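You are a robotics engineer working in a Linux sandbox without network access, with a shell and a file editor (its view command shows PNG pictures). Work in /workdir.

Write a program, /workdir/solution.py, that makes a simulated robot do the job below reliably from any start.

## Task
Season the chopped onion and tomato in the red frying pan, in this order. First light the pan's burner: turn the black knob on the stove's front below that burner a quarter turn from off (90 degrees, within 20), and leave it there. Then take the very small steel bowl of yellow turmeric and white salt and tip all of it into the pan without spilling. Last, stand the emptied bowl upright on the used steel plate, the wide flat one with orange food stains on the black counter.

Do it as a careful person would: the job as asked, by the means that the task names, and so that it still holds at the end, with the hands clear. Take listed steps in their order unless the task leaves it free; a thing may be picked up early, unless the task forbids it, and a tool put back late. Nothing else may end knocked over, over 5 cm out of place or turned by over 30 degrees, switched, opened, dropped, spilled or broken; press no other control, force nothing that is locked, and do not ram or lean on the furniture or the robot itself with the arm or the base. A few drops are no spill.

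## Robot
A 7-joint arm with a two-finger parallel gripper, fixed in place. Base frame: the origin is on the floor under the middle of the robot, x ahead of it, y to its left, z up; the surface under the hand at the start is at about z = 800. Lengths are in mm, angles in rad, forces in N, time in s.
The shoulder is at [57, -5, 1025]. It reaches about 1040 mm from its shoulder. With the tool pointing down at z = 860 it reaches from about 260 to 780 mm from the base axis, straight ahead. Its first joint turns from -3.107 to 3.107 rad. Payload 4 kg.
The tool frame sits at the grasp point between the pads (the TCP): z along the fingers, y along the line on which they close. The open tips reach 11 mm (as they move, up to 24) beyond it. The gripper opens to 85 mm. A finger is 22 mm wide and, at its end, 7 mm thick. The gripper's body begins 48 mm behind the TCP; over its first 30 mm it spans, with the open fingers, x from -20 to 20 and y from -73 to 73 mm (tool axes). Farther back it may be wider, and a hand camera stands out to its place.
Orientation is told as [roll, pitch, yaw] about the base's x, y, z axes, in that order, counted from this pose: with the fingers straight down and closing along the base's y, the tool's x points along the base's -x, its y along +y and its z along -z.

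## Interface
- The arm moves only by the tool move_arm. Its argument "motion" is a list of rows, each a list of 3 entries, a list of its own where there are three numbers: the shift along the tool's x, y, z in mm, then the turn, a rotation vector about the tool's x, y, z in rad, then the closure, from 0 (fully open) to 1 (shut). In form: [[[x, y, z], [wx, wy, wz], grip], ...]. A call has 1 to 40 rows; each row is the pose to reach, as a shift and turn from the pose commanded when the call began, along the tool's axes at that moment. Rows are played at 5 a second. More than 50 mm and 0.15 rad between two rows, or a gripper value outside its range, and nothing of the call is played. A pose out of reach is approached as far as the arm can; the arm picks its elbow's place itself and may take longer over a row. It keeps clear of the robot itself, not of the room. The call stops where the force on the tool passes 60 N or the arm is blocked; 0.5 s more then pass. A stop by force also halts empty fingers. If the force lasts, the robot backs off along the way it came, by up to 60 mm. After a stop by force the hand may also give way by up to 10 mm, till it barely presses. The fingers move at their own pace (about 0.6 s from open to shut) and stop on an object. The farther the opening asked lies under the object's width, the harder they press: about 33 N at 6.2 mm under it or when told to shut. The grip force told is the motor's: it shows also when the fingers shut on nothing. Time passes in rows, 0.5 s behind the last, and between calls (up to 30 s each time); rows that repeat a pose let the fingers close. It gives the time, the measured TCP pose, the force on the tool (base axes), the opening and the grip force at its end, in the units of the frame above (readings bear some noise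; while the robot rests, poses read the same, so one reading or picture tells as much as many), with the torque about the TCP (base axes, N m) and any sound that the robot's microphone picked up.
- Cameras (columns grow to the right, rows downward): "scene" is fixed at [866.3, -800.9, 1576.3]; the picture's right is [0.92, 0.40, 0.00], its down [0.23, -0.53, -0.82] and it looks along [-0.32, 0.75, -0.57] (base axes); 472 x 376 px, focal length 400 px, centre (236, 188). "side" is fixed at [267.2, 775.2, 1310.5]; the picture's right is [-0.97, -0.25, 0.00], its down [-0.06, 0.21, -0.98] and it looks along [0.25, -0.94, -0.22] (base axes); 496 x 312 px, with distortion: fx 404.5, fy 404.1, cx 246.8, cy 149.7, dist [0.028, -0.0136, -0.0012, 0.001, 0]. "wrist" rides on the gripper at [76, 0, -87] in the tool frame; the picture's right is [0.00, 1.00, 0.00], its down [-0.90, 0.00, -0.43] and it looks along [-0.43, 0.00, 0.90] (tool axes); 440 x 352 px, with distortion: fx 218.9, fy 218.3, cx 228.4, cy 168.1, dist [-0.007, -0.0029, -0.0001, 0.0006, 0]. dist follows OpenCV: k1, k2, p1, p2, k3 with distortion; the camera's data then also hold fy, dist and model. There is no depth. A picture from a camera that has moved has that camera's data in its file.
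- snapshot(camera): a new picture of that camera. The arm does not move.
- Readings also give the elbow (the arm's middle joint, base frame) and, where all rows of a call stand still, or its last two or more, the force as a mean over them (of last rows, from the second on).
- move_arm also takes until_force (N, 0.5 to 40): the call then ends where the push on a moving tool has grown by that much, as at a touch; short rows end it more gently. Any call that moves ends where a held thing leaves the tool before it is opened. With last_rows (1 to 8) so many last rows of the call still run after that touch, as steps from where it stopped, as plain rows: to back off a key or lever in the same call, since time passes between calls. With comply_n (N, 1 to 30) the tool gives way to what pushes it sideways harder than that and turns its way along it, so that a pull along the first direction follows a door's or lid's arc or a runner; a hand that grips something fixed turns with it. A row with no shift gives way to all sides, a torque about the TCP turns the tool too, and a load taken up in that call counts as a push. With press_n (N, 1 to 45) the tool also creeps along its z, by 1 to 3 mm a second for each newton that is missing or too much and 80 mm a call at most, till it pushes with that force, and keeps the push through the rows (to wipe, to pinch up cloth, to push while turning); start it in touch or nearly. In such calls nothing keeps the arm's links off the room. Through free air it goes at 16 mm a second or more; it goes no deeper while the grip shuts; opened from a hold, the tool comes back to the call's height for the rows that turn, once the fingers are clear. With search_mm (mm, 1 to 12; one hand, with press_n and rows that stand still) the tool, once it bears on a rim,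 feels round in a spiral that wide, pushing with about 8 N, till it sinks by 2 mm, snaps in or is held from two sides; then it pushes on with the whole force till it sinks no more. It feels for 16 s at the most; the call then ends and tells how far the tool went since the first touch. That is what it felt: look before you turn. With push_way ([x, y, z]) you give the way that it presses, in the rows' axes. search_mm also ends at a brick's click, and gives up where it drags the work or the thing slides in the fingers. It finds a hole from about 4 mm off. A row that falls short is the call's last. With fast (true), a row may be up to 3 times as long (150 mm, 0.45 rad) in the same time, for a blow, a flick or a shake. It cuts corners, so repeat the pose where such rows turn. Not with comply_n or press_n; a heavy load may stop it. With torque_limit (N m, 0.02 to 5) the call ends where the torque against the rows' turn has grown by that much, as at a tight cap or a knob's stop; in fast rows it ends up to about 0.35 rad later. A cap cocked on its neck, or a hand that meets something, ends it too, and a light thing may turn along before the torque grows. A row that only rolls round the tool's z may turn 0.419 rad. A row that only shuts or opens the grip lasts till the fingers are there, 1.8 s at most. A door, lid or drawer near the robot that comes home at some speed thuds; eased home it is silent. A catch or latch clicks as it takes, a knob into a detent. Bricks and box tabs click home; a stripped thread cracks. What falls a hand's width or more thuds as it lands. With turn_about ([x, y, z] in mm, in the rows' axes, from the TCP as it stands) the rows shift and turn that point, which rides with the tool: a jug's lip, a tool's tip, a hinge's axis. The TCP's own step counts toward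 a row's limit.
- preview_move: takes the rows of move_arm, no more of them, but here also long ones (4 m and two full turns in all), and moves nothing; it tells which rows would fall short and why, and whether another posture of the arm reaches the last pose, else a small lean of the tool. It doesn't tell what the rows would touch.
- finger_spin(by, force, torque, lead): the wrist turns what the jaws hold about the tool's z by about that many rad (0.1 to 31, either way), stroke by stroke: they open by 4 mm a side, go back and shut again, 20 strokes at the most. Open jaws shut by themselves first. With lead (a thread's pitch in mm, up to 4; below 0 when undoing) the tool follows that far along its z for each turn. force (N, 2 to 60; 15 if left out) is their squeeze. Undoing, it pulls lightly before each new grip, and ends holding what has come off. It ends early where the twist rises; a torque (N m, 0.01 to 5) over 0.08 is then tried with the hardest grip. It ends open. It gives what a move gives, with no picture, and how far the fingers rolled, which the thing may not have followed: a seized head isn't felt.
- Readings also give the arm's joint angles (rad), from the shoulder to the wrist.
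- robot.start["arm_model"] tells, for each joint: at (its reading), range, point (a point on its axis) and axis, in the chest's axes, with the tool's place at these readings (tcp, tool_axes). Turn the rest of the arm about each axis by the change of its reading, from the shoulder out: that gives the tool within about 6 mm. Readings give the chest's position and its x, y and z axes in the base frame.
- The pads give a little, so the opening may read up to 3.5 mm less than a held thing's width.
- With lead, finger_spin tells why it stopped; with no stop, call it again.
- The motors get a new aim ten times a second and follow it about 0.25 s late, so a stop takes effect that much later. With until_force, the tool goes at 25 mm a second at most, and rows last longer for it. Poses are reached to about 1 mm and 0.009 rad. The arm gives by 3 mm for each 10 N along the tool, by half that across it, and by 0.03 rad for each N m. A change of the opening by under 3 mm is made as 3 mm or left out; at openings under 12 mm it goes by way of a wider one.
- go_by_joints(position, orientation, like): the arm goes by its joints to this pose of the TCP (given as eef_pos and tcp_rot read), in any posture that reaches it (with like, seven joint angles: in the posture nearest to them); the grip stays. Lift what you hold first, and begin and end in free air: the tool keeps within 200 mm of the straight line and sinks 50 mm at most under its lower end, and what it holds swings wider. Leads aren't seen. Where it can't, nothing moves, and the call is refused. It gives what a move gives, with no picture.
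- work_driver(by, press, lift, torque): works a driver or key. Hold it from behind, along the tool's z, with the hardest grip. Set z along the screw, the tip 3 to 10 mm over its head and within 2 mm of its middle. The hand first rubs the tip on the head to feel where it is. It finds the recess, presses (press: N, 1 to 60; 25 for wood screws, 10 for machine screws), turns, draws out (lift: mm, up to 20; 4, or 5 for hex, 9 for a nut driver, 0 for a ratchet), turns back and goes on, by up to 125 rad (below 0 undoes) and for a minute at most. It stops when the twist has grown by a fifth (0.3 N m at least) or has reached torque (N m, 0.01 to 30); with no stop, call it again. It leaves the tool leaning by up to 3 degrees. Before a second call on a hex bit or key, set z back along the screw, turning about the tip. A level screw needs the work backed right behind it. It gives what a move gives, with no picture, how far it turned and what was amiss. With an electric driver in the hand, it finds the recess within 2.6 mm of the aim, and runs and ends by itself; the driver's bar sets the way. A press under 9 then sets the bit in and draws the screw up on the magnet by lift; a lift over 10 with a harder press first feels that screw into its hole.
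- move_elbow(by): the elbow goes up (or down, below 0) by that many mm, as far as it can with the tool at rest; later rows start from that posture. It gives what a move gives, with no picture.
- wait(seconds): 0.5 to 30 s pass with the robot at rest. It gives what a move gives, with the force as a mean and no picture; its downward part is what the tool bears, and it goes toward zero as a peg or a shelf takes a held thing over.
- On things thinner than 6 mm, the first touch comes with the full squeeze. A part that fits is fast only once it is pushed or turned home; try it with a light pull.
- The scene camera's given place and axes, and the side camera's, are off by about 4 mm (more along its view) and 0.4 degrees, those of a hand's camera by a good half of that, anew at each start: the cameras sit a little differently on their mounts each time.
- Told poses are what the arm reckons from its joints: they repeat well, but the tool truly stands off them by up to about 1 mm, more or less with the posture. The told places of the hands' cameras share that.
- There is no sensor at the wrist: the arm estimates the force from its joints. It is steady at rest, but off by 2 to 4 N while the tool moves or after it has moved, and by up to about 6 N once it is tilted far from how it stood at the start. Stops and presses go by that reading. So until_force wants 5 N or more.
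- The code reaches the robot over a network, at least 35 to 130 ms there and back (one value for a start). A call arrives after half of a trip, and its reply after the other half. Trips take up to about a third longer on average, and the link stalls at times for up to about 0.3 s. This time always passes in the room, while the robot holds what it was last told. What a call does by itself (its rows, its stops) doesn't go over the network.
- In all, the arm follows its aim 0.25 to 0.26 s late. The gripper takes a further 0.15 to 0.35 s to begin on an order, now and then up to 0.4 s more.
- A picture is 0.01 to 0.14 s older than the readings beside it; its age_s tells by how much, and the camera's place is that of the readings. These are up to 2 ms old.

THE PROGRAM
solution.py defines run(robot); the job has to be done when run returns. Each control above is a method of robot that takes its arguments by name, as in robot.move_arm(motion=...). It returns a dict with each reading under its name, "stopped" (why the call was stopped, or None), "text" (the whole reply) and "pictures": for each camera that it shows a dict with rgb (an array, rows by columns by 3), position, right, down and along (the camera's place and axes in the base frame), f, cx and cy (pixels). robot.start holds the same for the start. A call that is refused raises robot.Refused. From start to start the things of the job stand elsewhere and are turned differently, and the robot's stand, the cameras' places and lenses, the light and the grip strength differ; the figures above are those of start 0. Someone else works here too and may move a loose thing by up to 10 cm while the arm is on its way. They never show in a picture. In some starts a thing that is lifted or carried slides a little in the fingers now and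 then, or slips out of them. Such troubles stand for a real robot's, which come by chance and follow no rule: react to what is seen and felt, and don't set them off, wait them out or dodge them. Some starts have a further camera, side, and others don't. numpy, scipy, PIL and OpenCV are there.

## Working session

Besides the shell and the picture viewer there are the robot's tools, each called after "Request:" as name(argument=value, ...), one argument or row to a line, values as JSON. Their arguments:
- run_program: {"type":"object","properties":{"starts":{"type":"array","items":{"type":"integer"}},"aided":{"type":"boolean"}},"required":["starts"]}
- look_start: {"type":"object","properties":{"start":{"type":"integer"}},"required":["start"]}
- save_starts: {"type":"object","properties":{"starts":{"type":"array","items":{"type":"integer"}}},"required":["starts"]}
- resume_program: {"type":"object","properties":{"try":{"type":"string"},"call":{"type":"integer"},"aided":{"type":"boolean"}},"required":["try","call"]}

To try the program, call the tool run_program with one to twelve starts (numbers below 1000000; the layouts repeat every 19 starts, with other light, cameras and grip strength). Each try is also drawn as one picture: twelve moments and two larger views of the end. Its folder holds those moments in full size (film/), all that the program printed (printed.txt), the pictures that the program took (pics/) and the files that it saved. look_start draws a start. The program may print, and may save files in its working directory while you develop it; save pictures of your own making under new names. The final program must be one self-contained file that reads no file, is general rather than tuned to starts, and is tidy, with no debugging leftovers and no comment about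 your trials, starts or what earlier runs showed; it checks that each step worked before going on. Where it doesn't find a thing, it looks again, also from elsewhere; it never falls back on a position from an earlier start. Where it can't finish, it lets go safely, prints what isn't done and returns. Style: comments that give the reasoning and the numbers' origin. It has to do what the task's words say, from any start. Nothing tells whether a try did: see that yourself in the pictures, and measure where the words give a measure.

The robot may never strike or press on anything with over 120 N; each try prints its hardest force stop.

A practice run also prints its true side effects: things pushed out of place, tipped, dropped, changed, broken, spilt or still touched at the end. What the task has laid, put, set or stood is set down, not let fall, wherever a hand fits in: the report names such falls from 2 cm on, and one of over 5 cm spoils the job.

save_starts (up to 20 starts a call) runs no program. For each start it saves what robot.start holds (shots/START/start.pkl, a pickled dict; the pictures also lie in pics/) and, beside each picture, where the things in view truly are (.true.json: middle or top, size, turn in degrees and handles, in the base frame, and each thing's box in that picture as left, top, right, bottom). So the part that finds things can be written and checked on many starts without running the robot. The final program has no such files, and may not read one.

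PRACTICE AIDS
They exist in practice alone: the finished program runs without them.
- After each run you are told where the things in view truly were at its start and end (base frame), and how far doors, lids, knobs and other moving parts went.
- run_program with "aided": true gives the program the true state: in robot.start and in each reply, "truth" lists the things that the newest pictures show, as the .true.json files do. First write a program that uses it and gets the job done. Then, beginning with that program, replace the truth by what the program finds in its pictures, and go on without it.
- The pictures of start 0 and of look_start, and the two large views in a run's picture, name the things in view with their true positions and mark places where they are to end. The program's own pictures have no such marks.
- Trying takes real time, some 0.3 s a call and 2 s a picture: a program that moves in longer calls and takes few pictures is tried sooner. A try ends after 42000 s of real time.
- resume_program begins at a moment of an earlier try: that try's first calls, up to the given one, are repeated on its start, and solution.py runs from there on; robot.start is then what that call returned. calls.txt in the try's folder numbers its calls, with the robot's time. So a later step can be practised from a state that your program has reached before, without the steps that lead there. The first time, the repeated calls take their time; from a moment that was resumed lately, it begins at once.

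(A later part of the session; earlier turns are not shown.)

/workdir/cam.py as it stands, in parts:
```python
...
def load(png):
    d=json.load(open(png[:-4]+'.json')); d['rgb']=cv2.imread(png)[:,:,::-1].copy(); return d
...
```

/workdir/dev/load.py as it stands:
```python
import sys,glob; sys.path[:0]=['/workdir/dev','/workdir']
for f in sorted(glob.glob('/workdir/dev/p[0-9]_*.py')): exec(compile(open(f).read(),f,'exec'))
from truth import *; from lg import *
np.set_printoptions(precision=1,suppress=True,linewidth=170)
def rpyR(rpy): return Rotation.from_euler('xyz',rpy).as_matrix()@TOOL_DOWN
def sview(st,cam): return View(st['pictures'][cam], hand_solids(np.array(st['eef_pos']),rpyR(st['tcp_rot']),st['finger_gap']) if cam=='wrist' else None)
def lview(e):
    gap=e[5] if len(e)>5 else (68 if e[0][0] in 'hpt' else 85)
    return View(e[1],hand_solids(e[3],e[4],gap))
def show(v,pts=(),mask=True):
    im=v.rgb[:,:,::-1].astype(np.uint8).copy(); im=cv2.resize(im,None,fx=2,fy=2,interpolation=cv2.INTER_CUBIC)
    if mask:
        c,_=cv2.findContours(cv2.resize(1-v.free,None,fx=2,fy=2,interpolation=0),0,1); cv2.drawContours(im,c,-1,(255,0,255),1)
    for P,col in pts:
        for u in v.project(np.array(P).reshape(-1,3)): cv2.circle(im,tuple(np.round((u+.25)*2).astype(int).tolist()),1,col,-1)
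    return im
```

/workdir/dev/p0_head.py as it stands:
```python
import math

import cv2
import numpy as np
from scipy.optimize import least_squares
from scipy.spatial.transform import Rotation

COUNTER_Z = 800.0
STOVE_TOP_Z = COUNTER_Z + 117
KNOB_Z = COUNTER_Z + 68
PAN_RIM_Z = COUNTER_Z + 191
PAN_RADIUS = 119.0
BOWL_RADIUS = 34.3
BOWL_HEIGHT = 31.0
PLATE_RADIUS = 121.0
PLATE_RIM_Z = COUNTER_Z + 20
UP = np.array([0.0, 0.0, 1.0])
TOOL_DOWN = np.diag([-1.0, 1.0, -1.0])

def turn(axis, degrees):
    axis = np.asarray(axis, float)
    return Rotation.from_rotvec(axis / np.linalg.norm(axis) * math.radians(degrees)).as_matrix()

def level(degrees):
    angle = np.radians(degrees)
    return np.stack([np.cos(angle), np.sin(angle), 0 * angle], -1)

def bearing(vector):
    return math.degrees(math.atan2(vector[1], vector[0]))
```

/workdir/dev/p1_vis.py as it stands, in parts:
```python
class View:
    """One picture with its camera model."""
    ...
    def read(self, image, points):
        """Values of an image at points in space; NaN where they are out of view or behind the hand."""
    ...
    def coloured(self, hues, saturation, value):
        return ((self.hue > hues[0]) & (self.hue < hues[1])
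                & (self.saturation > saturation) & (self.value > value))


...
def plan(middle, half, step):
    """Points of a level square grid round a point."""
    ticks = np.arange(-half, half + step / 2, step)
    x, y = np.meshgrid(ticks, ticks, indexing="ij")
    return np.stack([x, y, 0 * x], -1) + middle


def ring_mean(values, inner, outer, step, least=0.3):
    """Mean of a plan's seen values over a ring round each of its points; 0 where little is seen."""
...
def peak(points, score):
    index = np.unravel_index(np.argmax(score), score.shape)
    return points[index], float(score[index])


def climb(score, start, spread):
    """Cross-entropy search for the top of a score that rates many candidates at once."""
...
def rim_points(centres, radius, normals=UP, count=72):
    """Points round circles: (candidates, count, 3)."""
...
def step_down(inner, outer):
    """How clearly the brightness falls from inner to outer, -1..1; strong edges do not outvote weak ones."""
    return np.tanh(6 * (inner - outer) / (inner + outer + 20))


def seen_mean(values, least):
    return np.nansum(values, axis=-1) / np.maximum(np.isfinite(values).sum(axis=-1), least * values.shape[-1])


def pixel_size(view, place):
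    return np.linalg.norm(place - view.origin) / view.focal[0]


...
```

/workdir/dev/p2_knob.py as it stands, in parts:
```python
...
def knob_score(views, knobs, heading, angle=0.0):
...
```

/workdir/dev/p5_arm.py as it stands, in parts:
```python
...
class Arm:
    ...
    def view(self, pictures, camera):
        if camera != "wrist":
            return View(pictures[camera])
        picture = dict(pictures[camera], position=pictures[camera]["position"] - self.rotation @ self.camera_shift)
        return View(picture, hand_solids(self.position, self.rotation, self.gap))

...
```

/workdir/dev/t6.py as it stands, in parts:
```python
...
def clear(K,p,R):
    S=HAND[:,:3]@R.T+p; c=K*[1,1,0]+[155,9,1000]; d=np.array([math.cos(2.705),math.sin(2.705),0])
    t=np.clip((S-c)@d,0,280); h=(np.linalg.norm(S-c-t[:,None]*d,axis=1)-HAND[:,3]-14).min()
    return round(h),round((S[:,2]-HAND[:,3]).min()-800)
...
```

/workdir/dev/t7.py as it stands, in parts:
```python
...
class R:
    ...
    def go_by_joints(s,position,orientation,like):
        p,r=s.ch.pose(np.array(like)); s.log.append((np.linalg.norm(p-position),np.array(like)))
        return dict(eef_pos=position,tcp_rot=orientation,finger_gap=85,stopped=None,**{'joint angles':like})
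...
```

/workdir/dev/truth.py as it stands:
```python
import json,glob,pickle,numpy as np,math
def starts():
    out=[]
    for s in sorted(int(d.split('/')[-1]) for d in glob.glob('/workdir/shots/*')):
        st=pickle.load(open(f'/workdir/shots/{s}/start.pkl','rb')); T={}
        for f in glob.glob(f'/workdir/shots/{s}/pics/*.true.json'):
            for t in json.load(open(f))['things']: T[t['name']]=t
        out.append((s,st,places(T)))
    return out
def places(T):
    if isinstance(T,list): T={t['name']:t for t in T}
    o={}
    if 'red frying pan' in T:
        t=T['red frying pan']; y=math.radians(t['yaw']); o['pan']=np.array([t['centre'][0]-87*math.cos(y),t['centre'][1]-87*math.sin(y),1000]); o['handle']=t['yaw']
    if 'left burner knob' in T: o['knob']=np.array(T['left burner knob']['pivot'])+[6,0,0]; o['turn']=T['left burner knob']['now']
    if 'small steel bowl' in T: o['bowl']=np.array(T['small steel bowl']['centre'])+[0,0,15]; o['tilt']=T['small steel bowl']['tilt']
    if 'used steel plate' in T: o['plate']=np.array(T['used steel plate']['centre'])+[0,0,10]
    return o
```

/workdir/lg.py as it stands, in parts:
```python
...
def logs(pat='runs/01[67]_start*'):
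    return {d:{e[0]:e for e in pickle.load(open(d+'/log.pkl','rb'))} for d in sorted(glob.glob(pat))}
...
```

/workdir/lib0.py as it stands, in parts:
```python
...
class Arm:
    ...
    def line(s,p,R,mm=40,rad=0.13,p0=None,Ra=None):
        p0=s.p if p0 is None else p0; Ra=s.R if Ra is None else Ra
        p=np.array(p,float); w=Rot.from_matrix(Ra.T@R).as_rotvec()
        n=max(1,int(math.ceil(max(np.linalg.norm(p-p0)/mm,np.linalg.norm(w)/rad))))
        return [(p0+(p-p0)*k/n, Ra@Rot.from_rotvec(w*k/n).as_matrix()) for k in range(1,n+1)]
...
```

View /workdir/v/a.png

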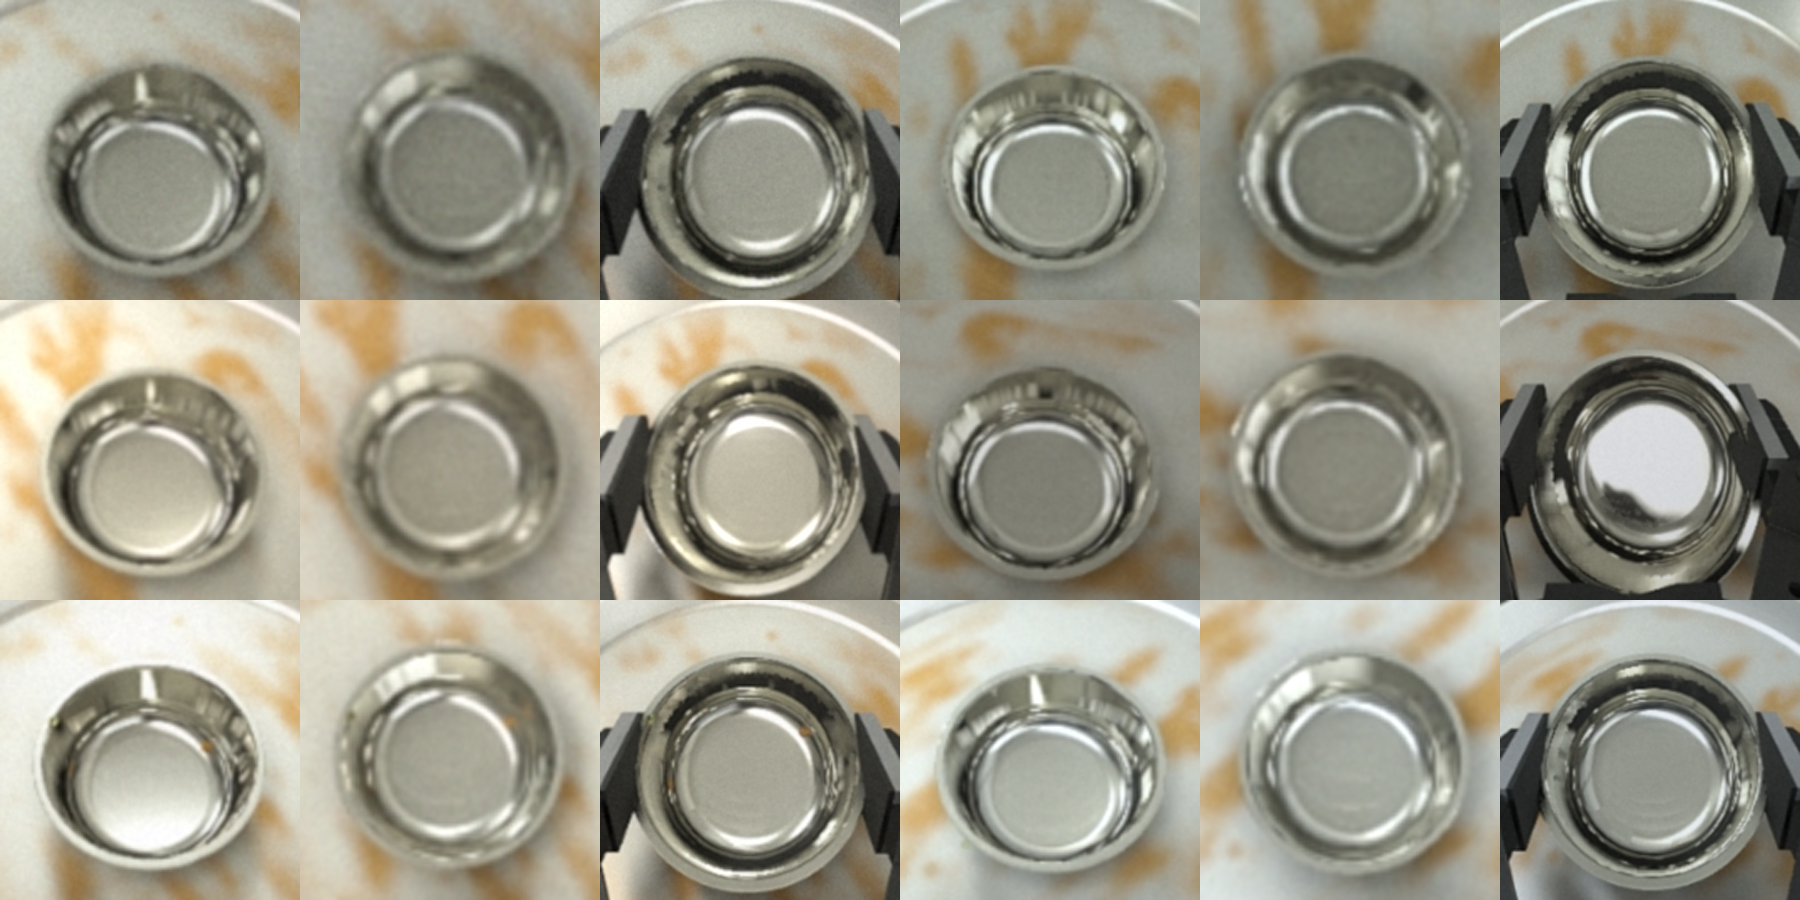

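```bash
cd /workdir; cat > dev/p3_bowl.py <<'E'
def turmeric(view):
    return view.coloured((33, 47), 0.66, 0.25)


def bowl_score(view, centres, full, normals=UP):
    width = max(2.2, 1.8 * pixel_size(view, centres[0]))
    inner, rim, outer = (view.read(view.grey, rim_points(centres, BOWL_RADIUS + side * width, normals))
                         for side in (-1, 0, 1))
    score = seen_mean(step_down(rim, inner) + step_down(rim, outer), 0.7) / 2
    if full:
        return score
    floor, wall = (view.read(view.grey, rim_points(centres - 23.5 * normals, 25.2 + side * width, normals))
                   for side in (-0.5, 0.5))
    return (score + seen_mean(step_down(floor, wall), 0.7)) / 2


def find_bowl(view, near, reach, full):
    found = [(None,0)]
    for support in (STOVE_TOP_Z, COUNTER_Z+2):
        points = plan(near * (1, 1, 0) + (support + BOWL_HEIGHT) * UP, reach, 2)
        if full:
            points = points[ring_mean(view.read(turmeric(view), points - 15 * UP), 0, 30, 2) > 0.1]
        points = points.reshape(-1, 3)
        if len(points):
            start, _ = peak(points, bowl_score(view, points, full))
            found.append(climb(lambda centres: bowl_score(view, centres, full), start, (1, 1, 1.5)))
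    return found[1:]


def held_bowl(view, centre, normal, full):
    def normals(trials):
        return Rotation.from_rotvec(trials[:, 3:] @ view.axes[:2]).apply(normal)
    fit, quality = climb(lambda trials: bowl_score(view, trials[:, :3], full, normals(trials)), np.r_[centre, 0, 0], (3, 3, 3, 0.1, 0.1))
    return fit[:3], normals(fit[None])[0], quality
E
cat >> dev/p2_knob.py <<'E'


def find_knob(views, guess, heading, reach):
    ticks = np.arange(-reach, reach + 1, 1.5)
    points = plan(guess, reach, 1.5).reshape(-1, 3)
    start, _ = peak(points, knob_score(views[-1:], points, heading))
    return climb(lambda knobs: knob_score(views, knobs, heading), start, (2, 2, 2))


def camera_offset(view, position, rotation, gap):
    edges = [((11, 1, 8.5), (11, 6, 8.5), (0, 0, 1)), ((9, 0, 8.5), (-9, 0, 8.5), (0, -1, 0)),
             ((-11, 0, 5.5), (-11, 0, -22), (0, -1, 0))]
    outside, inside = (np.vstack([(np.linspace(a, b, 6) + (0, gap / 2, 0) + lean * np.array(outward)) * (1, side, 1)
                                  for a, b, outward in edges for side in (1, -1)]) for lean in (0.7, -0.7))

    def score(offsets):
        light, dark = (view.read(view.grey, (part + offsets[:, None]) @ rotation.T + position) for part in (outside, inside))
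        return seen_mean((light - dark) / (light + dark + 20), 1)

    return climb(score, np.zeros(3), (2.5, 2.5, 2.5))
E
sed -i 's/^BOWL_RADIUS = 34.3/BOWL_RADIUS = 34.9/' dev/p0_head.py
cat > dev/t9.py <<'E'
from load import *
import time
L=logs(); t0=time.time()
def cview(e,c):
    pic=dict(e[1],position=e[1]['position']-e[4]@c); return lview((e[0],pic)+tuple(e[2:]))
C={k:camera_offset(View(l['k2'][1]),l['k2'][3],l['k2'][4],85.2)[0] for k,l in L.items()}
print(np.mean(list(C.values()),0))
for k,l in L.items():
    K=places(l['k2'][2])['knob']; vs=[cview(l[t],C[k]) for t in ('k1','k2')]
    o=f'{find_knob(vs,K+[9,7,0],0,20)[0]-K} '
    for t in ('s1','b1','b3','b4'):
        P=places(l[t][2]); v=cview(l[t],C[k]); f=find_bowl(v,P['bowl']+[30,40,0],150,True)
        o+=f"{(f[0][0]-P['bowl'])} {f[0][1]:.2f}/{f[1][1] if len(f)>1 else 0:.2f}| "
    for t in ('e1','e2'):
        P=places(l[t][2]); f=find_bowl(cview(l[t],C[k]),P['plate'],80,False)
        o+=f"{(f[1][0]-P['bowl'])} {f[1][1]:.2f}/{f[0][1]:.2f}|"
    print(o)
print(time.time()-t0)
for k,l in L.items():
    o=''
    for t in ('h0','h1','h2','h3','p2','t0','t1','t3'):
        e=l[t]; P=places(e[2]); c,n,q=held_bowl(cview(e,C[k]),e[3]+e[4][:,2]*4+2*UP,UP,t[0]=='h')
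        o+=f"{np.linalg.norm(c-15*n-P['bowl']+15*UP):.0f} {math.degrees(math.acos(n[2])):2.0f}/{P['tilt']:2d} {q:.2f} | "
    print(o)
for d in sorted(glob.glob('runs/022*')):
    l=pickle.load(open(d+'/log.pkl','rb')); P=places(l[1][2]); K=P['knob']
    cs=[camera_offset(View(e[1]),e[3],e[4],e[5]) for e in l[1:4]]; c=cs[0][0]; vs=[cview(e,c) for e in l[1:4]]; t0=time.time()
    print([f'{a} {b:.2f}' for a,b in cs],[f'{a-K} {b:.2f}' for a,b in (find_knob(vs[:1],K+[9,17,0],0,70),find_knob(vs[:2],K+[5,5,0],0,20),find_knob(vs[1:],K,0,8),find_knob(vs[:1],K+[9,117,0],0,70))],round(time.time()-t0,1))
E
python3 dev/t9.py
```

```text
[-0.4  0.1 -0.7]
[ 1.  -0.3 -1.1] [ 0.5 -0.6 -3.4] 0.57/0.19| [ 1.  -0.1 -4.7] 0.52/0.16| [ 1.2  0.4 -2.6] 0.65/0.13| [ 1.7  0.5 -3.1] 0.74/0.14| [-0.   1.2 -1.5] 0.51/0.23|[-1.2  0.3  2.8] 0.39/0.17|
[-0.5 -1.5 -0.7] [ 0.   3.2 -0.7] 0.66/0.26| [-0.4  3.  -0.9] 0.62/0.17| [-0.8  2.3  0.3] 0.69/0.16| [-0.5  2.4 -0.1] 0.80/0.15| [-0.4  2.4  1.3] 0.58/0.24|[-0.8  2.9  4.2] 0.43/0.17|
[ 0.8 -0.7 -0.8] [ 0.9  3.2 -1.2] 0.52/0.18| [ 0.1  3.  -2.7] 0.49/0.14| [ 0.4  2.7 -1.6] 0.64/0.15| [ 0.6  2.8 -2. ] 0.77/0.12| [-2.1  3.  -1.6] 0.52/0.19|[-2.9  2.4  3.8] 0.34/0.17|
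[ 1.8 -0.1 -1.5] [ 1.4  2.2 -2.7] 0.67/0.25| [ 1.6  2.4 -3.9] 0.60/0.18| [ 1.4  2.4 -1.9] 0.72/0.20| [ 2.   2.6 -2.7] 0.80/0.16| [ 0.9  2.6 -1.6] 0.52/0.20|[-0.3  2.5  2.3] 0.43/0.18|
[ 0.5 -0.4 -1. ] [ 1.4 -1.   0.1] 0.64/0.25| [ 1.5 -0.3 -0.5] 0.61/0.16| [ 1.1 -0.9  0.8] 0.69/0.17| [ 1.2 -0.4  0.3] 0.75/0.12| [-0.2  0.1  1.5] 0.59/0.19|[-1.1  0.5 11.3] 0.37/0.18|
[ 0.8 -0.3 -0.4] [ 0.8  0.6 -2.7] 0.64/0.26| [ 0.9  0.1 -2.4] 0.56/0.18| [ 0.6 -0.7 -1. ] 0.68/0.14| [ 1.2 -0.1 -0.6] 0.75/0.16| [-0.6 -0.5  0.2] 0.53/0.19|[-0.8 -0.6  3.9] 0.40/0.15|
[ 0.  -0.4  0.7] [1.3 0.9 1.9] 0.70/0.28| [0.8 0.4 0.1] 0.66/0.17| [-0.   0.2  1.5] 0.73/0.16| [0.4 0.5 1. ] 0.78/0.14| [-0.7 -0.   1.8] 0.61/0.28|[-0.4  0.8  5. ] 0.45/0.17|
[ 1.3  0.1 -0.9] [-1.1 -1.5 -3.9] 0.62/0.22| [ 0.  -1.7 -5.7] 0.56/0.16| [ 1.2 -0.4 -3.1] 0.68/0.17| [ 1.7  0.3 -3.5] 0.74/0.14| [ 0.4 -0.8 -2.8] 0.58/0.22|[-0.5  0.1  1.1] 0.39/0.17|
[-2.2 -2.1 -2.1] [-2.4 -2.1 -0.3] 0.76/0.24| [-1.1 -1.7 -0.6] 0.66/0.17| [-2.2 -2.   0.1] 0.73/0.17| [-1.5 -1.4 -0.3] 0.77/0.18| [-2.4 -0.5  1.3] 0.61/0.22|[-2.5 -1.1  5.8] 0.44/0.18|
[ 0.4 -0.8 -0.3] [1.4 0.8 0.6] 0.74/0.27| [ 0.7  1.  -0.3] 0.70/0.18| [0.3 0.7 0.7] 0.72/0.18| [1.  1.2 0. ] 0.80/0.12| [-0.6  1.2  0.7] 0.55/0.19|[-0.6  1.5  4.5] 0.45/0.16|
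[ 0.1 -1.1 -2.5] [ 1.1 -1.7 -4.5] 0.52/0.21| [ 1.6 -0.8 -5.1] 0.50/0.14| [ 1.8 -0.7 -2.5] 0.65/0.14| [ 2.1 -0.7 -3.5] 0.73/0.13| [ 1.  -0.8 -0.9] 0.55/0.24|[ 0.3 -0.2  3. ] 0.39/0.17|
[ 1.4 -0.5  1.6] [-1.8 -0.9 -1.2] 0.50/0.17| [-0.9 -1.5 -2.1] 0.48/0.13| [-0.8 -1.6 -1. ] 0.65/0.14| [-0.5 -1.7 -1.3] 0.68/0.12| [-1.5 -1.5 -1. ] 0.49/0.17|[-2.9 -1.9  6.5] 0.35/0.16|
34.41900992393494
2  3/ 1 0.72 | 3  2/ 1 0.88 | 2  4/ 1 0.80 | 4  1/ 1 0.76 | 1  5/ 4 0.68 | 5  5/ 8 0.70 | 3  8/ 7 0.57 | 2  8/ 7 0.63 | 
3  3/ 1 0.74 | 3  1/ 1 0.88 | 2  5/ 2 0.70 | 2  3/ 2 0.78 | 3  2/ 3 0.67 | 2  5/ 3 0.66 | 6 11/ 3 0.61 | 2  6/ 3 0.62 | 
3  2/ 2 0.73 | 3  4/ 3 0.90 | 2  8/ 6 0.84 | 3  7/ 6 0.81 | 3  9/ 8 0.78 | 2 10/ 8 0.73 | 1  7/ 8 0.56 | 3 12/11 0.58 | 
4  1/ 1 0.76 | 3  1/ 1 0.92 | 3  3/ 1 0.83 | 4  1/ 3 0.82 | 2 13/11 0.77 | 4  7/11 0.75 | 5  6/11 0.61 | 9 12/17 0.64 | 
2  3/ 1 0.75 | 1  1/ 1 0.91 | 2  2/ 1 0.82 | 2  4/ 1 0.79 | 2  1/ 1 0.75 | 3  1/ 1 0.70 | 5  5/ 1 0.55 | 3  8/ 2 0.59 | 
2  3/ 0 0.76 | 2  2/ 1 0.92 | 1  2/ 0 0.85 | 2  3/ 1 0.82 | 1  3/ 1 0.77 | 2  6/ 1 0.70 | 7 13/ 1 0.66 | 3  8/ 1 0.60 | 
2  5/ 1 0.77 | 1  2/ 1 0.93 | 1  6/ 1 0.84 | 2  3/ 1 0.82 | 2  3/ 1 0.76 | 2  6/ 4 0.70 | 2  7/ 3 0.60 | 2  6/ 4 0.64 | 
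3  1/ 1 0.75 | 3  2/ 1 0.90 | 4  3/ 1 0.83 | 3  3/ 0 0.80 | 2  1/ 1 0.75 | 3  6/ 1 0.67 | 2  2/ 1 0.57 | 2  7/ 2 0.60 | 
2  2/ 1 0.59 | 3  4/ 1 0.75 | 2  1/ 1 0.72 | 3  0/ 1 0.69 | 4  2/ 1 0.72 | 3  6/ 2 0.68 | 5 11/ 1 0.57 | 2  8/ 1 0.60 | 
1  0/ 1 0.75 | 1  3/ 1 0.89 | 2  6/ 1 0.86 | 1  4/ 6 0.76 | 3 10/ 9 0.75 | 2  6/11 0.78 | 5  9/15 0.63 | 5  6/15 0.62 | 
5  5/ 1 0.70 | 2  4/ 1 0.87 | 5  5/ 1 0.78 | 5  1/ 1 0.76 | 3  2/ 1 0.71 | 2  6/ 1 0.70 | 4  3/ 1 0.57 | 2  8/ 1 0.62 | 
3  1/ 1 0.59 | 3  4/ 1 0.77 | 2  2/ 1 0.68 | 4  6/ 4 0.57 | 4  4/ 7 0.70 | 2  5/ 7 0.63 | 2  6/ 8 0.55 | 2  6/ 8 0.61 | 
['[-1.  -0.8 -1.5] 0.28', '[ 0.6 -0.5 -3.1] 0.17', '[-1.5 -0.8 -1.2] 0.23'] ['[-0.3 -0.6 -0.3] 0.63', '[-0.2 -0.6 -0.5] 0.73', '[-0.1 -0.6 -0.2] 0.87', '[ 49.3 166.2   2.1] 0.22'] 0.6
['[ 0.7 -1.4 -1.1] 0.27', '[ 1.6 -1.3 -3.2] 0.18', '[-0.1 -1.1 -0.7] 0.23'] ['[-3.8 -0.2  1.8] 0.62', '[-2.6 -0.2  0.6] 0.72', '[-0.2 -0.1 -0.2] 0.87', '[ 35.3 167.4   6.4] 0.22'] 0.6
['[-2.9 -0.4  2.9] 0.25', '[-1.4 -0.9  0.4] 0.15', '[-2.8 -0.3  3.3] 0.16'] ['[-6.5 -2.7  1.5] 0.52', '[-4.1 -1.6 -1.2] 0.66', '[-1.7 -0.8 -2.1] 0.85', '[ 26.8 158.1  12.3] 0.23'] 0.6
['[-0.  -0.7 -1.9] 0.24', '[-0.5 -1.2 -1.8] 0.17', '[ 0.3 -0.3 -2.9] 0.18'] ['[-5.3 -3.4  7.7] 0.51', '[ 1.  -0.9  0.1] 0.66', '[ 1.2 -0.6  0.2] 0.82', '[ 23.  150.2  23.2] 0.22'] 0.6
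```

```bash
cd /workdir; mkdir -p dev/old; mv dev/p[0-9]_*.py dev/old/; cat > dev/final.py <<'E'
"""Light the burner under the frying pan, tip the spice bowl into the pan, stand the bowl on the used plate.

Lengths are in mm in the base frame and angles in degrees; joint angles are in rad.
Only the things' sizes and looks are known beforehand. Where they stand is found in the pictures.
"""
import math

import cv2
import numpy as np
from scipy.ndimage import map_coordinates
from scipy.optimize import least_squares
from scipy.spatial.transform import Rotation

# The counter's height is given with the robot. The things' own sizes are measured in calibrated pictures.
COUNTER_Z = 800.0
STOVE_TOP_Z = COUNTER_Z + 117
KNOB_Z = COUNTER_Z + 68
BURNER_DEPTH = 155.0                # from the stove's front to the middle of a burner
PAN_RIM_Z = COUNTER_Z + 191
PAN_RADIUS = 119.0
PLATE_RIM_Z = COUNTER_Z + 20
PLATE_FLOOR_Z = COUNTER_Z + 4
PLATE_RADIUS = 121.0
BOWL_HEIGHT = 31.0
BOWL_RADIUS = 34.9                  # to the middle of the rim's bright band
BOWL_FLOOR_DEPTH = 23.5             # where the wall curves into the floor
BOWL_FLOOR_RADIUS = 25.2

# Rough joint angles. They only choose among the arm's postures for a pose, always with the elbow up.
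CAMERA_ON_TOP = np.array([0.0, 0.1, 0.0, 1.7, 0.0, 1.0, 0.0])
CAMERA_BENEATH = np.array([-0.6, 0.0, -0.3, 1.9, -0.3, 0.8, -2.5])
# The quarter turn swings the wrist left and down. An elbow that begins on the right stays high meanwhile.
AT_THE_KNOB = np.array([-0.75, 0.55, -0.9, 2.4, -0.6, -0.6, -2.35])

# Balls (x, y, z, radius; tool frame) that enclose the finger links, the gripper, the cameras and the wrist.
HAND_BALLS = np.array([(0, 45, 0, 14), (0, -45, 0, 14), (0, 50, -25, 16), (0, -50, -25, 16),
                       (0, 55, -60, 22), (0, -55, -60, 22), (0, 50, -90, 22), (0, -50, -90, 22),
                       (0, 0, -110, 42), (-45, 0, -120, 30), (88, 0, -103, 24),
                       (65, 25, -180, 24), (65, -25, -180, 24), (0, 0, -309, 55)], float)
WRIST_LENGTH = 309.0                # from the TCP back to the wrist's middle, by the arm's model

UP = np.array([0.0, 0.0, 1.0])
TOOL_DOWN = np.diag([-1.0, 1.0, -1.0])
OPEN, SHUT = 0.0, 1.0
TRIES = 4


class Trouble(Exception):
    """A step cannot be finished."""


class Slipped(Trouble):
    """The bowl has left the fingers."""


# ---------------------------------------------------------------- geometry

def turn(axis, degrees):
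    axis = np.asarray(axis, float)
    return Rotation.from_rotvec(axis / np.linalg.norm(axis) * math.radians(degrees)).as_matrix()


def level(heading):
    """The level unit vector of a heading (or of each of many)."""
    angle = np.radians(heading)
    return np.stack([np.cos(angle), np.sin(angle), 0 * angle], -1)


def bearing(vector):
    return math.degrees(math.atan2(vector[1], vector[0]))


def at_height(point, z):
    return np.array([point[0], point[1], z])


def apart(first, second):
    """The level distance between two points."""
    return float(np.linalg.norm((first - second)[:2]))


def aim(pitch, heading, camera_on_top=True):
    """The tool pitched from straight down toward a heading, its fingers closing level."""
    return turn(UP, heading) @ turn((0, 1, 0), -pitch) @ TOOL_DOWN @ turn(UP, 180 * camera_on_top)


def plan(middle, reach, step):
    """A level square grid of points round a point."""
    ticks = np.arange(-reach, reach + step / 2, step)
    x, y = np.meshgrid(ticks, ticks, indexing="ij")
    return np.stack([x, y, 0 * x], -1) + middle


def circles(centres, radius, normals=UP):
    """Sixty points round each centre."""
    normals = np.broadcast_to(normals, centres.shape)
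    first = np.cross(normals, (0.6, 0.8, 0.0))
    first /= np.linalg.norm(first, axis=-1, keepdims=True)
    ring = radius * level(np.arange(0, 360, 6))
    return centres[:, None] + ring[:, :1] * first[:, None] + ring[:, 1:2] * np.cross(normals, first)[:, None]


# ---------------------------------------------------------------- pictures

class View:
    """A picture with its camera's model. Solids (clouds of points) hide what lies behind them."""

    def __init__(self, picture, solids=()):
        self.origin = np.array(picture["position"], float)
        self.axes = np.array([picture["right"], picture["down"], picture["along"]], float)
        self.focal = np.array([picture["f"], picture.get("fy", picture["f"])], float)
        self.middle = np.array([picture["cx"], picture["cy"]], float) - 0.5
        self.dist = picture.get("dist", [0.0] * 5)
        rgb = cv2.GaussianBlur(np.asarray(picture["rgb"], np.float32), (0, 0), 0.6)     # evens out the grain
        hue, self.saturation, self.value = cv2.split(cv2.cvtColor(rgb / 255, cv2.COLOR_RGB2HSV))
        self.hue = (hue + 180) % 360 - 180
        self.grey = rgb.mean(axis=2)
        self.hidden = np.zeros(self.grey.shape, np.uint8)
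        for solid in solids:
            cv2.fillConvexPoly(self.hidden, cv2.convexHull(np.round(self.project(solid)).astype(np.int32)), 1)

    def project(self, points):
        local = (points - self.origin) @ self.axes.T
        depth = np.maximum(local[..., 2], 1.0)
        x, y = local[..., 0] / depth, local[..., 1] / depth
        k1, k2, p1, p2, k3 = self.dist
        r2 = np.minimum(x * x + y * y, 3.0)     # far outside the picture the lens model would fold back
        gain = 1 + r2 * (k1 + r2 * (k2 + r2 * k3))
        bent = [x * gain + 2 * p1 * x * y + p2 * (r2 + 2 * x * x),
                y * gain + 2 * p2 * x * y + p1 * (r2 + 2 * y * y)]
        return np.stack(bent, -1) * self.focal + self.middle

    def read(self, points, image=None):
        """The brightness (or another image's value) at points in space; NaN where they are not seen."""
        image = np.where(self.hidden, np.nan, self.grey if image is None else image)
        column, row = np.moveaxis(self.project(points), -1, 0)
        return map_coordinates(image, [row, column], order=1, cval=np.nan)

    def coloured(self, hues, saturation, value):
        return ((self.hue > hues[0]) & (self.hue < hues[1])
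                & (self.saturation > saturation) & (self.value > value))

    def pixel_size(self, place):
        return np.linalg.norm(place - self.origin) / self.focal[0]


def hand_solids(gap):
    """The fingers, their links and the palm as the wrist camera sees them (tool frame)."""
    tip = 24 - gap / 7      # the tips reach from 24 when shut to 11 when open
    finger = [(x, gap / 2 + y, z) for x in (-11, 11) for y in (-1, 9) for z in (tip, -30)]
    link = [(x, gap / 2 + y, z) for x in (-13, 13) for y, z in ((3, -26), (22, -26), (-14, -62), (32, -62))]
    palm = [(x, y, -48) for x in (-20, 13) for y in (-40, 40)]
    return [np.array(part) * (1, side, 1) for part in (finger, link) for side in (1, -1)] + [np.array(palm)]


def step_down(light, dark):
    """How clearly the first is the lighter, from -1 to 1. A ratio, so the room's light does not matter;
    it levels off near 3:2, so that a few strong edges cannot outvote a whole faint outline."""
    return np.tanh(6 * (light - dark) / (light + dark + 20))


def seen_mean(values, least=1.0):
    """The mean of the seen values along the last axis, lowered where less than that share is seen."""
    return np.nansum(values, axis=-1) / np.maximum(np.isfinite(values).sum(axis=-1), least * values.shape[-1])


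def ring_mean(values, inner, outer, step, least=0.3):
    """The same for a plan's values, over a ring round each of its points."""
    distance = np.linalg.norm(plan(0, step * math.ceil(outer / step), step), axis=-1)
    kernel = ((distance >= inner) & (distance <= outer)).astype(float)
    total, seen = (cv2.filter2D(layer.astype(float), -1, kernel / kernel.sum(), borderType=cv2.BORDER_CONSTANT)
                   for layer in (np.nan_to_num(values), np.isfinite(values)))
    return total / np.maximum(seen, least)


def peak(points, scores):
    index = np.unravel_index(np.argmax(scores), scores.shape)
    return points[index], float(scores[index])


def climb(score, start, spread):
    """The top of a score near a start, by a cross-entropy search. The score rates many candidates at once."""
    random = np.random.default_rng(0)
    mean, root = np.array(start, float), np.diag(spread)
    for _ in range(14):
        candidates = mean + random.standard_normal((300, len(mean))) @ root
        best = candidates[np.argsort(score(candidates))[-25:]]
        scatter = (best - mean).T @ (best - mean) / len(best) + 1e-6 * np.diag(np.square(spread))
        mean, root = best.mean(axis=0), np.linalg.cholesky(scatter).T
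    return mean, float(score(mean[None])[0])


def search(score, points, spread):
    """The best of many points, refined."""
    points = points.reshape(-1, 3)
    scores = np.concatenate([score(points[first:first + 4000]) for first in range(0, len(points), 4000)])
    return climb(score, peak(points, scores)[0], spread)


def camera_offset(view, position, rotation, gap):
    """How far the open fingertips appear from where they are (tool frame): the wrist camera's mounting error."""
    edges = [((11, 1, 8.5), (11, 6, 8.5), (0, 0, 1)),       # each edge's two ends and its outward direction
             ((9, 0, 8.5), (-9, 0, 8.5), (0, -1, 0)),
             ((-11, 0, 5.5), (-11, 0, -22), (0, -1, 0))]
    outlines = [np.vstack([(np.linspace(a, b, 6) + (0, gap / 2, 0) + lean * np.array(outward)) * (1, side, 1)
                           for a, b, outward in edges for side in (1, -1)]) for lean in (0.7, -0.7)]

    def score(offsets):
        light, dark = (view.read((outline + offsets[:, None]) @ rotation.T + position) for outline in outlines)
        return seen_mean((light - dark) / (light + dark + 20))

    offset, contrast = climb(score, np.zeros(3), (2.5, 2.5, 2.5))
    # The mount is off by a few mm at most. Without contrast, or with more than that, the fit means nothing.
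    return offset if contrast > 0.1 and np.linalg.norm(offset) < 10 else np.zeros(3)


# ---------------------------------------------------------------- finding the things
# Each finder scores a model of the thing from 0 to 1, and gives None below a limit that is
# well under a clear view's score and above that of the look-alikes.

def find_pan(view):
    """The middle of the pan's rim. Within a dark ring lies a disc of warm colours with bits of tomato red."""
    step, sunk = 5, 16      # the food's top lies that far under the rim
    points = plan(np.array([500, 0, PAN_RIM_Z]), 700, step)
    food = view.read(points - sunk * UP, view.coloured((0, 46), 0.25, 0.35))
    tomato = view.read(points - sunk * UP, view.coloured((-10, 23), 0.55, 0.4))
    dark = view.value < 0.33
    guess, likeness = peak(points, ring_mean(food, 0, 90, step, 0.8)
                           * np.minimum(ring_mean(tomato, 0, 85, step) / 0.03, 1)
                           * np.minimum(ring_mean(view.read(points - 6 * UP, dark), 95, 112, step) / 0.25, 1))
    if likeness < 0.7:
        return None
    width = 1.2 * view.pixel_size(guess)

    def score(centres):
        inner, outer = (view.read(circles(centres, PAN_RADIUS + side * width)) for side in (-1, 1))
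        return seen_mean(step_down(outer, inner) * view.read(circles(centres, PAN_RADIUS - 8), dark), 0.7)

    pan, quality = search(score, plan(guess, 40, 2), (2, 2, 0.001))
    return pan if quality > 0.42 else guess     # a faint rim is a worse guide than the food


def stove_heading(view, pan):
    """The heading into the stove's front: square to the longest straight edges round the pan."""
    step, reach = 2, 330
    points = plan(at_height(pan, STOVE_TOP_Z), reach, step)
    slopes = np.nan_to_num(np.stack(np.gradient(np.log(view.read(points) + 20)), -1)).reshape(-1, 2)
    offsets = (points - pan)[..., :2].reshape(-1, 2)

    def sharpness(heading):
        way = level(heading)[:2]
        return np.square(np.bincount(np.round((offsets @ way + 2 * reach) / step).astype(int), slopes @ way)).sum()

    return max(bearing(pan) + np.arange(-40, 40, 0.25), key=sharpness)


def handle_heading(views, pan):
    """The heading of the pan's handle: a black bar, 26 wide, that ends 290 from the middle, just over the rim."""
    headings = np.arange(360.0)
    spine = pan + 10 * UP + level(headings)[:, None] * np.arange(160, 280, 5)[:, None]
    across = level(headings + 90)[:, None]
    scores = 0
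    for view in views:
        bar = sum(view.read(spine + side * across) for side in (-7, 0, 7)) / 3
        flanks = np.minimum(view.read(spine - 24 * across), view.read(spine + 24 * across))
        scores = scores + seen_mean(step_down(flanks, bar), 0.7)
    return peak(headings, scores)[0]


def mark_outline(middle, half_width, half_height):
    """Points just inside and just outside a white mark, as (in, left, up) from the knob's foot."""
    along = np.linspace(-0.8, 0.8, 5)
    border = np.array([(0, a * half_width, s * half_height, 0, 0, s) for a in along for s in (-1, 1)]
                      + [(0, s * half_width, a * half_height, 0, s, 0) for a in along for s in (-1, 1)])
    return np.array([middle + border[:, :3] + margin * border[:, 3:] for margin in (-1.2, 1.6)])


POINTER = mark_outline((-34, 0, 11.3), 1.5, 6)
# The labels OFF, HIGH and LOW and the pointer at off, with weights. From above the knob half hides LOW.
KNOB_MARKS = [(mark_outline((0, 0, 32.8), 10.5, 4), 0.25), (mark_outline((0, 40.4, 0), 10.5, 4), 0.25),
              (mark_outline((0, 0, -34.5), 10.5, 4), 0.125), (POINTER, 0.375)]


def mark_score(view, outline, knobs, frame):
    return seen_mean(step_down(*(view.read(knobs[:, None] + part @ frame.T) for part in outline)))


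def find_knob(views, frame, near, reach):
    """The point where the knob's axis meets the stove's front."""
    def score(knobs):
        return sum(weight * mark_score(view, outline, knobs, frame)
                   for view in views for outline, weight in KNOB_MARKS) / len(views)

    knob, quality = search(score, plan(near, reach, 1.5), (2, 2, 2))
    return knob if quality > 0.38 else None


def knob_angle(view, frame, knob):
    """How far the pointer stands from off toward HIGH."""
    angles = np.arange(-20.0, 200.0, 2.0)
    knobs = knob + np.array([frame @ (0, y, z) for y in (-1, 0, 1) for z in (-1, 0, 1)])    # 1 mm of leeway
    angle, quality = peak(angles, np.array([mark_score(view, POINTER @ turn((-1, 0, 0), a).T, knobs, frame).mean()
                                            for a in angles]))
    return angle if quality > 0.3 else None


def flame_seen(view, pan):
    """The flame is a strong blue band, about 80 by 14, between the stove's top and the pan."""
    across = level(bearing(pan - view.origin) + 90)
    window = np.array([at_height(pan, STOVE_TOP_Z + z) + y * across for y in range(-60, 61) for z in range(45)])
    return np.nansum(view.read(window, view.coloured((200, 250), 0.45, 0.35) | view.coloured((-160, -110), 0.45, 0.35))) > 100


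def turmeric(view):
    """Turmeric is more orange than the yellow board, and a purer colour than the food."""
    return view.coloured((33, 47), 0.66, 0.25)


def bowl_score(view, centres, full, normals=UP):
    """The rim is a thin bright band. An empty bowl also shows its floor, brighter than the wall round it."""
    width = max(2.2, 1.8 * view.pixel_size(centres[0]))
    inner, rim, outer = (view.read(circles(centres, BOWL_RADIUS + side * width, normals)) for side in (-1, 0, 1))
    score = seen_mean(step_down(rim, inner) + step_down(rim, outer), 0.7) / 2
    if full:
        return score
    floor, wall = (view.read(circles(centres - BOWL_FLOOR_DEPTH * normals, BOWL_FLOOR_RADIUS + side * width, normals))
                   for side in (-0.5, 0.5))
    return (score + seen_mean(step_down(floor, wall), 0.7)) / 2


def find_bowl(view, near, reach, full):
    """The middle of the rim of the bowl that stands upright on the stove, or on the counter or plate."""
    step, best, least = 2, None, 0.36 if full else 0.29
    for support in (STOVE_TOP_Z, (COUNTER_Z + PLATE_FLOOR_Z) / 2):
        points = plan(at_height(near, support + BOWL_HEIGHT), reach, step)
        if full:    # the turmeric tells the bowl from the steel lid and the other bowls
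            points = points[ring_mean(view.read(points - 15 * UP, turmeric(view)), 0, 30, step) > 0.1]
        if points.size:
            bowl, quality = search(lambda centres: bowl_score(view, centres, full), points, (1, 1, 1.5))
            # Size tells depth only roughly, so slide along the line of sight to the height of what it stands on.
            sight, rise = bowl - view.origin, support + BOWL_HEIGHT - bowl[2]
            if quality > least and abs(rise) < 0.1 * abs(sight[2]):
                best, least = bowl + sight * rise / sight[2], quality
    return best


def find_held_bowl(view, centre, full):
    """The middle of the held bowl's rim and its upward axis; the tilt is good to about 6 degrees."""
    def normals(fits):
        return Rotation.from_rotvec(fits[:, 3:] @ view.axes[:2]).apply(UP)

    fit, quality = climb(lambda fits: bowl_score(view, fits[:, :3], full, normals(fits)),
                         np.r_[centre, 0, 0], (3, 3, 3, 0.1, 0.1))
    return (fit[:3], normals(fit[None])[0]) if quality > 0.4 else None


def turmeric_left(view, centre, normal):
    """The area of turmeric on the bowl's floor, in mm². The wall is left out, for it mirrors the food."""
    floor = plan(0, BOWL_FLOOR_RADIUS, 1).reshape(-1, 3)
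    floor = floor[np.linalg.norm(floor, axis=1) < BOWL_FLOOR_RADIUS] + centre - BOWL_FLOOR_DEPTH * normal
    return np.nansum(view.read(floor, view.coloured((25, 50), 0.5, 0.2)))


def fit_plate(view, near, reach):
    """The middle of the plate's rim, bright against the black counter."""
    width = 1.5 * view.pixel_size(near)

    def score(centres):
        inner, outer = (view.read(circles(centres, PLATE_RADIUS + side * width)) for side in (-1, 1))
        return seen_mean(step_down(inner, outer), 0.45)

    plate, quality = search(score, plan(near, reach, 2), (2, 2, 0.001))
    return plate if quality > 0.55 else None


def find_plate(view):
    """The used plate: a bright, colourless disc with pale orange stains."""
    step = 4
    points = plan(np.array([400, 0, PLATE_RIM_Z]), 800, step)
    grey = view.read(points)
    inside = ring_mean(grey, 0, PLATE_RADIUS - 4, step)
    outside = ring_mean(grey, PLATE_RADIUS + 4, PLATE_RADIUS + 30, step, 0.1)
    plain = view.read(points, view.saturation < 0.22)
    stains = view.read(points - 15 * UP, view.coloured((20, 50), 0.2, 0.4) & (view.saturation < 0.7))
    guess, likeness = peak(points, (inside - outside) / (inside + outside + 20)
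                           * ring_mean(plain, 0, PLATE_RADIUS, step)
                           * np.minimum(ring_mean(stains, 0, 85, step) / 0.05, 1))
    return fit_plate(view, guess, 24) if likeness > 0.15 else None


# ---------------------------------------------------------------- the arm

class Chain:
    """The arm's kinematics, from the model that the robot gives."""

    def __init__(self, start):
        model, chest = start["arm_model"], np.array(start["chest axes"])
        self.zero, self.limits = np.array(model["at"]), np.array(model["range"]).T
        self.points = np.array(model["point"]) @ chest + start["chest position"]
        self.axes = np.array(model["axis"]) @ chest
        self.tcp = np.array(model["tcp"]) @ chest + start["chest position"]
        self.tool = (np.array(model["tool_axes"]) @ chest).T
        self.shoulder = self.points[1]

    def pose(self, joints):
        turns = Rotation.from_rotvec(self.axes * (joints - self.zero)[:, None]).as_matrix()
        position, rotation = self.tcp, self.tool
        for point, joint in zip(self.points[::-1], turns[::-1]):
            position, rotation = point + joint @ (position - point), joint @ rotation
        return position, rotation

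    def solve(self, position, rotation, near):
        """Joint angles for a pose, kept off their limits and drawn lightly toward the given ones."""
        def misfit(joints):
            p, r = self.pose(joints)
            return np.r_[(p - position) / 100, 2 * Rotation.from_matrix(r @ rotation.T).as_rotvec(),
                         0.02 * (joints - near)]

        low, high = self.limits[0] + 0.05, self.limits[1] - 0.05
        return least_squares(misfit, np.clip(near, low + 0.001, high - 0.001), bounds=(low, high)).x


class Arm:
    """Moves given as poses in the base frame. A move that is stopped or falls short raises Trouble."""

    def __init__(self, robot):
        self.robot = robot
        self.chain = Chain(robot.start)
        self.grip = OPEN
        self.holding = False
        self.camera_offset = np.zeros(3)
        self.note(robot.start)

    def note(self, reply):
        self.position = np.array(reply["eef_pos"], float)
        self.rotation = Rotation.from_euler("xyz", reply["tcp_rot"]).as_matrix() @ TOOL_DOWN
        self.joints = np.array(reply["joint angles"], float)
        self.gap, self.stopped = reply["finger_gap"], reply["stopped"]

    def check(self, target=None):
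        # The bowl is 69 wide at its rim and 48 at its foot.
        if self.holding and self.gap < 45:
            self.holding = False
            raise Slipped("the bowl slipped out of the fingers")
        if self.stopped:
            raise Trouble(f"the arm was stopped: {self.stopped}")
        if target is not None and np.linalg.norm(self.position - target) > 10:
            raise Trouble("the arm cannot reach the place")

    def play(self, poses, base=None, **options):
        """One call. Base is the pose last commanded, where a load has bent the arm away from it."""
        position, rotation = base or (self.position, self.rotation)
        rows = [[(rotation.T @ (p - position)).tolist(),
                 Rotation.from_matrix(rotation.T @ r).as_rotvec().tolist(), self.grip] for p, r in poses]
        self.note(self.robot.move_arm(motion=rows, **options))

    def follow(self, poses, **options):
        for first in range(0, len(poses), 40):
            self.play(poses[first:first + 40], **options)
            self.check(poses[first:first + 40][-1][0])

    def move(self, position, rotation=None, step=40, **options):
        """A straight move that eases in and out, with at most step mm and 0.13 rad to a row."""
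        twist = Rotation.from_matrix(np.eye(3) if rotation is None else self.rotation.T @ rotation).as_rotvec()
        length = max(np.linalg.norm(position - self.position) / step,
                     np.linalg.norm(twist) / min(step / 200, 0.13))
        count = math.ceil(length * math.pi / 2) or 1
        shares = (1 - np.cos(math.pi * np.arange(1, count + 1) / count)) / 2
        self.follow([(self.position + share * (position - self.position),
                      self.rotation @ Rotation.from_rotvec(share * twist).as_matrix()) for share in shares],
                    **options)

    def travel(self, position, rotation, posture, hop=1.6):
        """A move by the joints into a posture. Hops of at most that many rad keep the TCP near a straight line."""
        first_joints, first_position = self.joints, self.position
        change = self.chain.solve(position, rotation, posture) - first_joints
        hops = math.ceil(np.abs(change).max() / hop)
        for done in range(1, hops + 1):
            joints = first_joints + change * done / hops
            p = first_position + (position - first_position) * done / hops
            r = rotation if done == hops else self.chain.pose(joints)[1]
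            self.note(self.robot.go_by_joints(
                position=p.tolist(), orientation=Rotation.from_matrix(r @ TOOL_DOWN).as_euler("xyz").tolist(),
                like=self.chain.solve(p, r, joints).tolist()))
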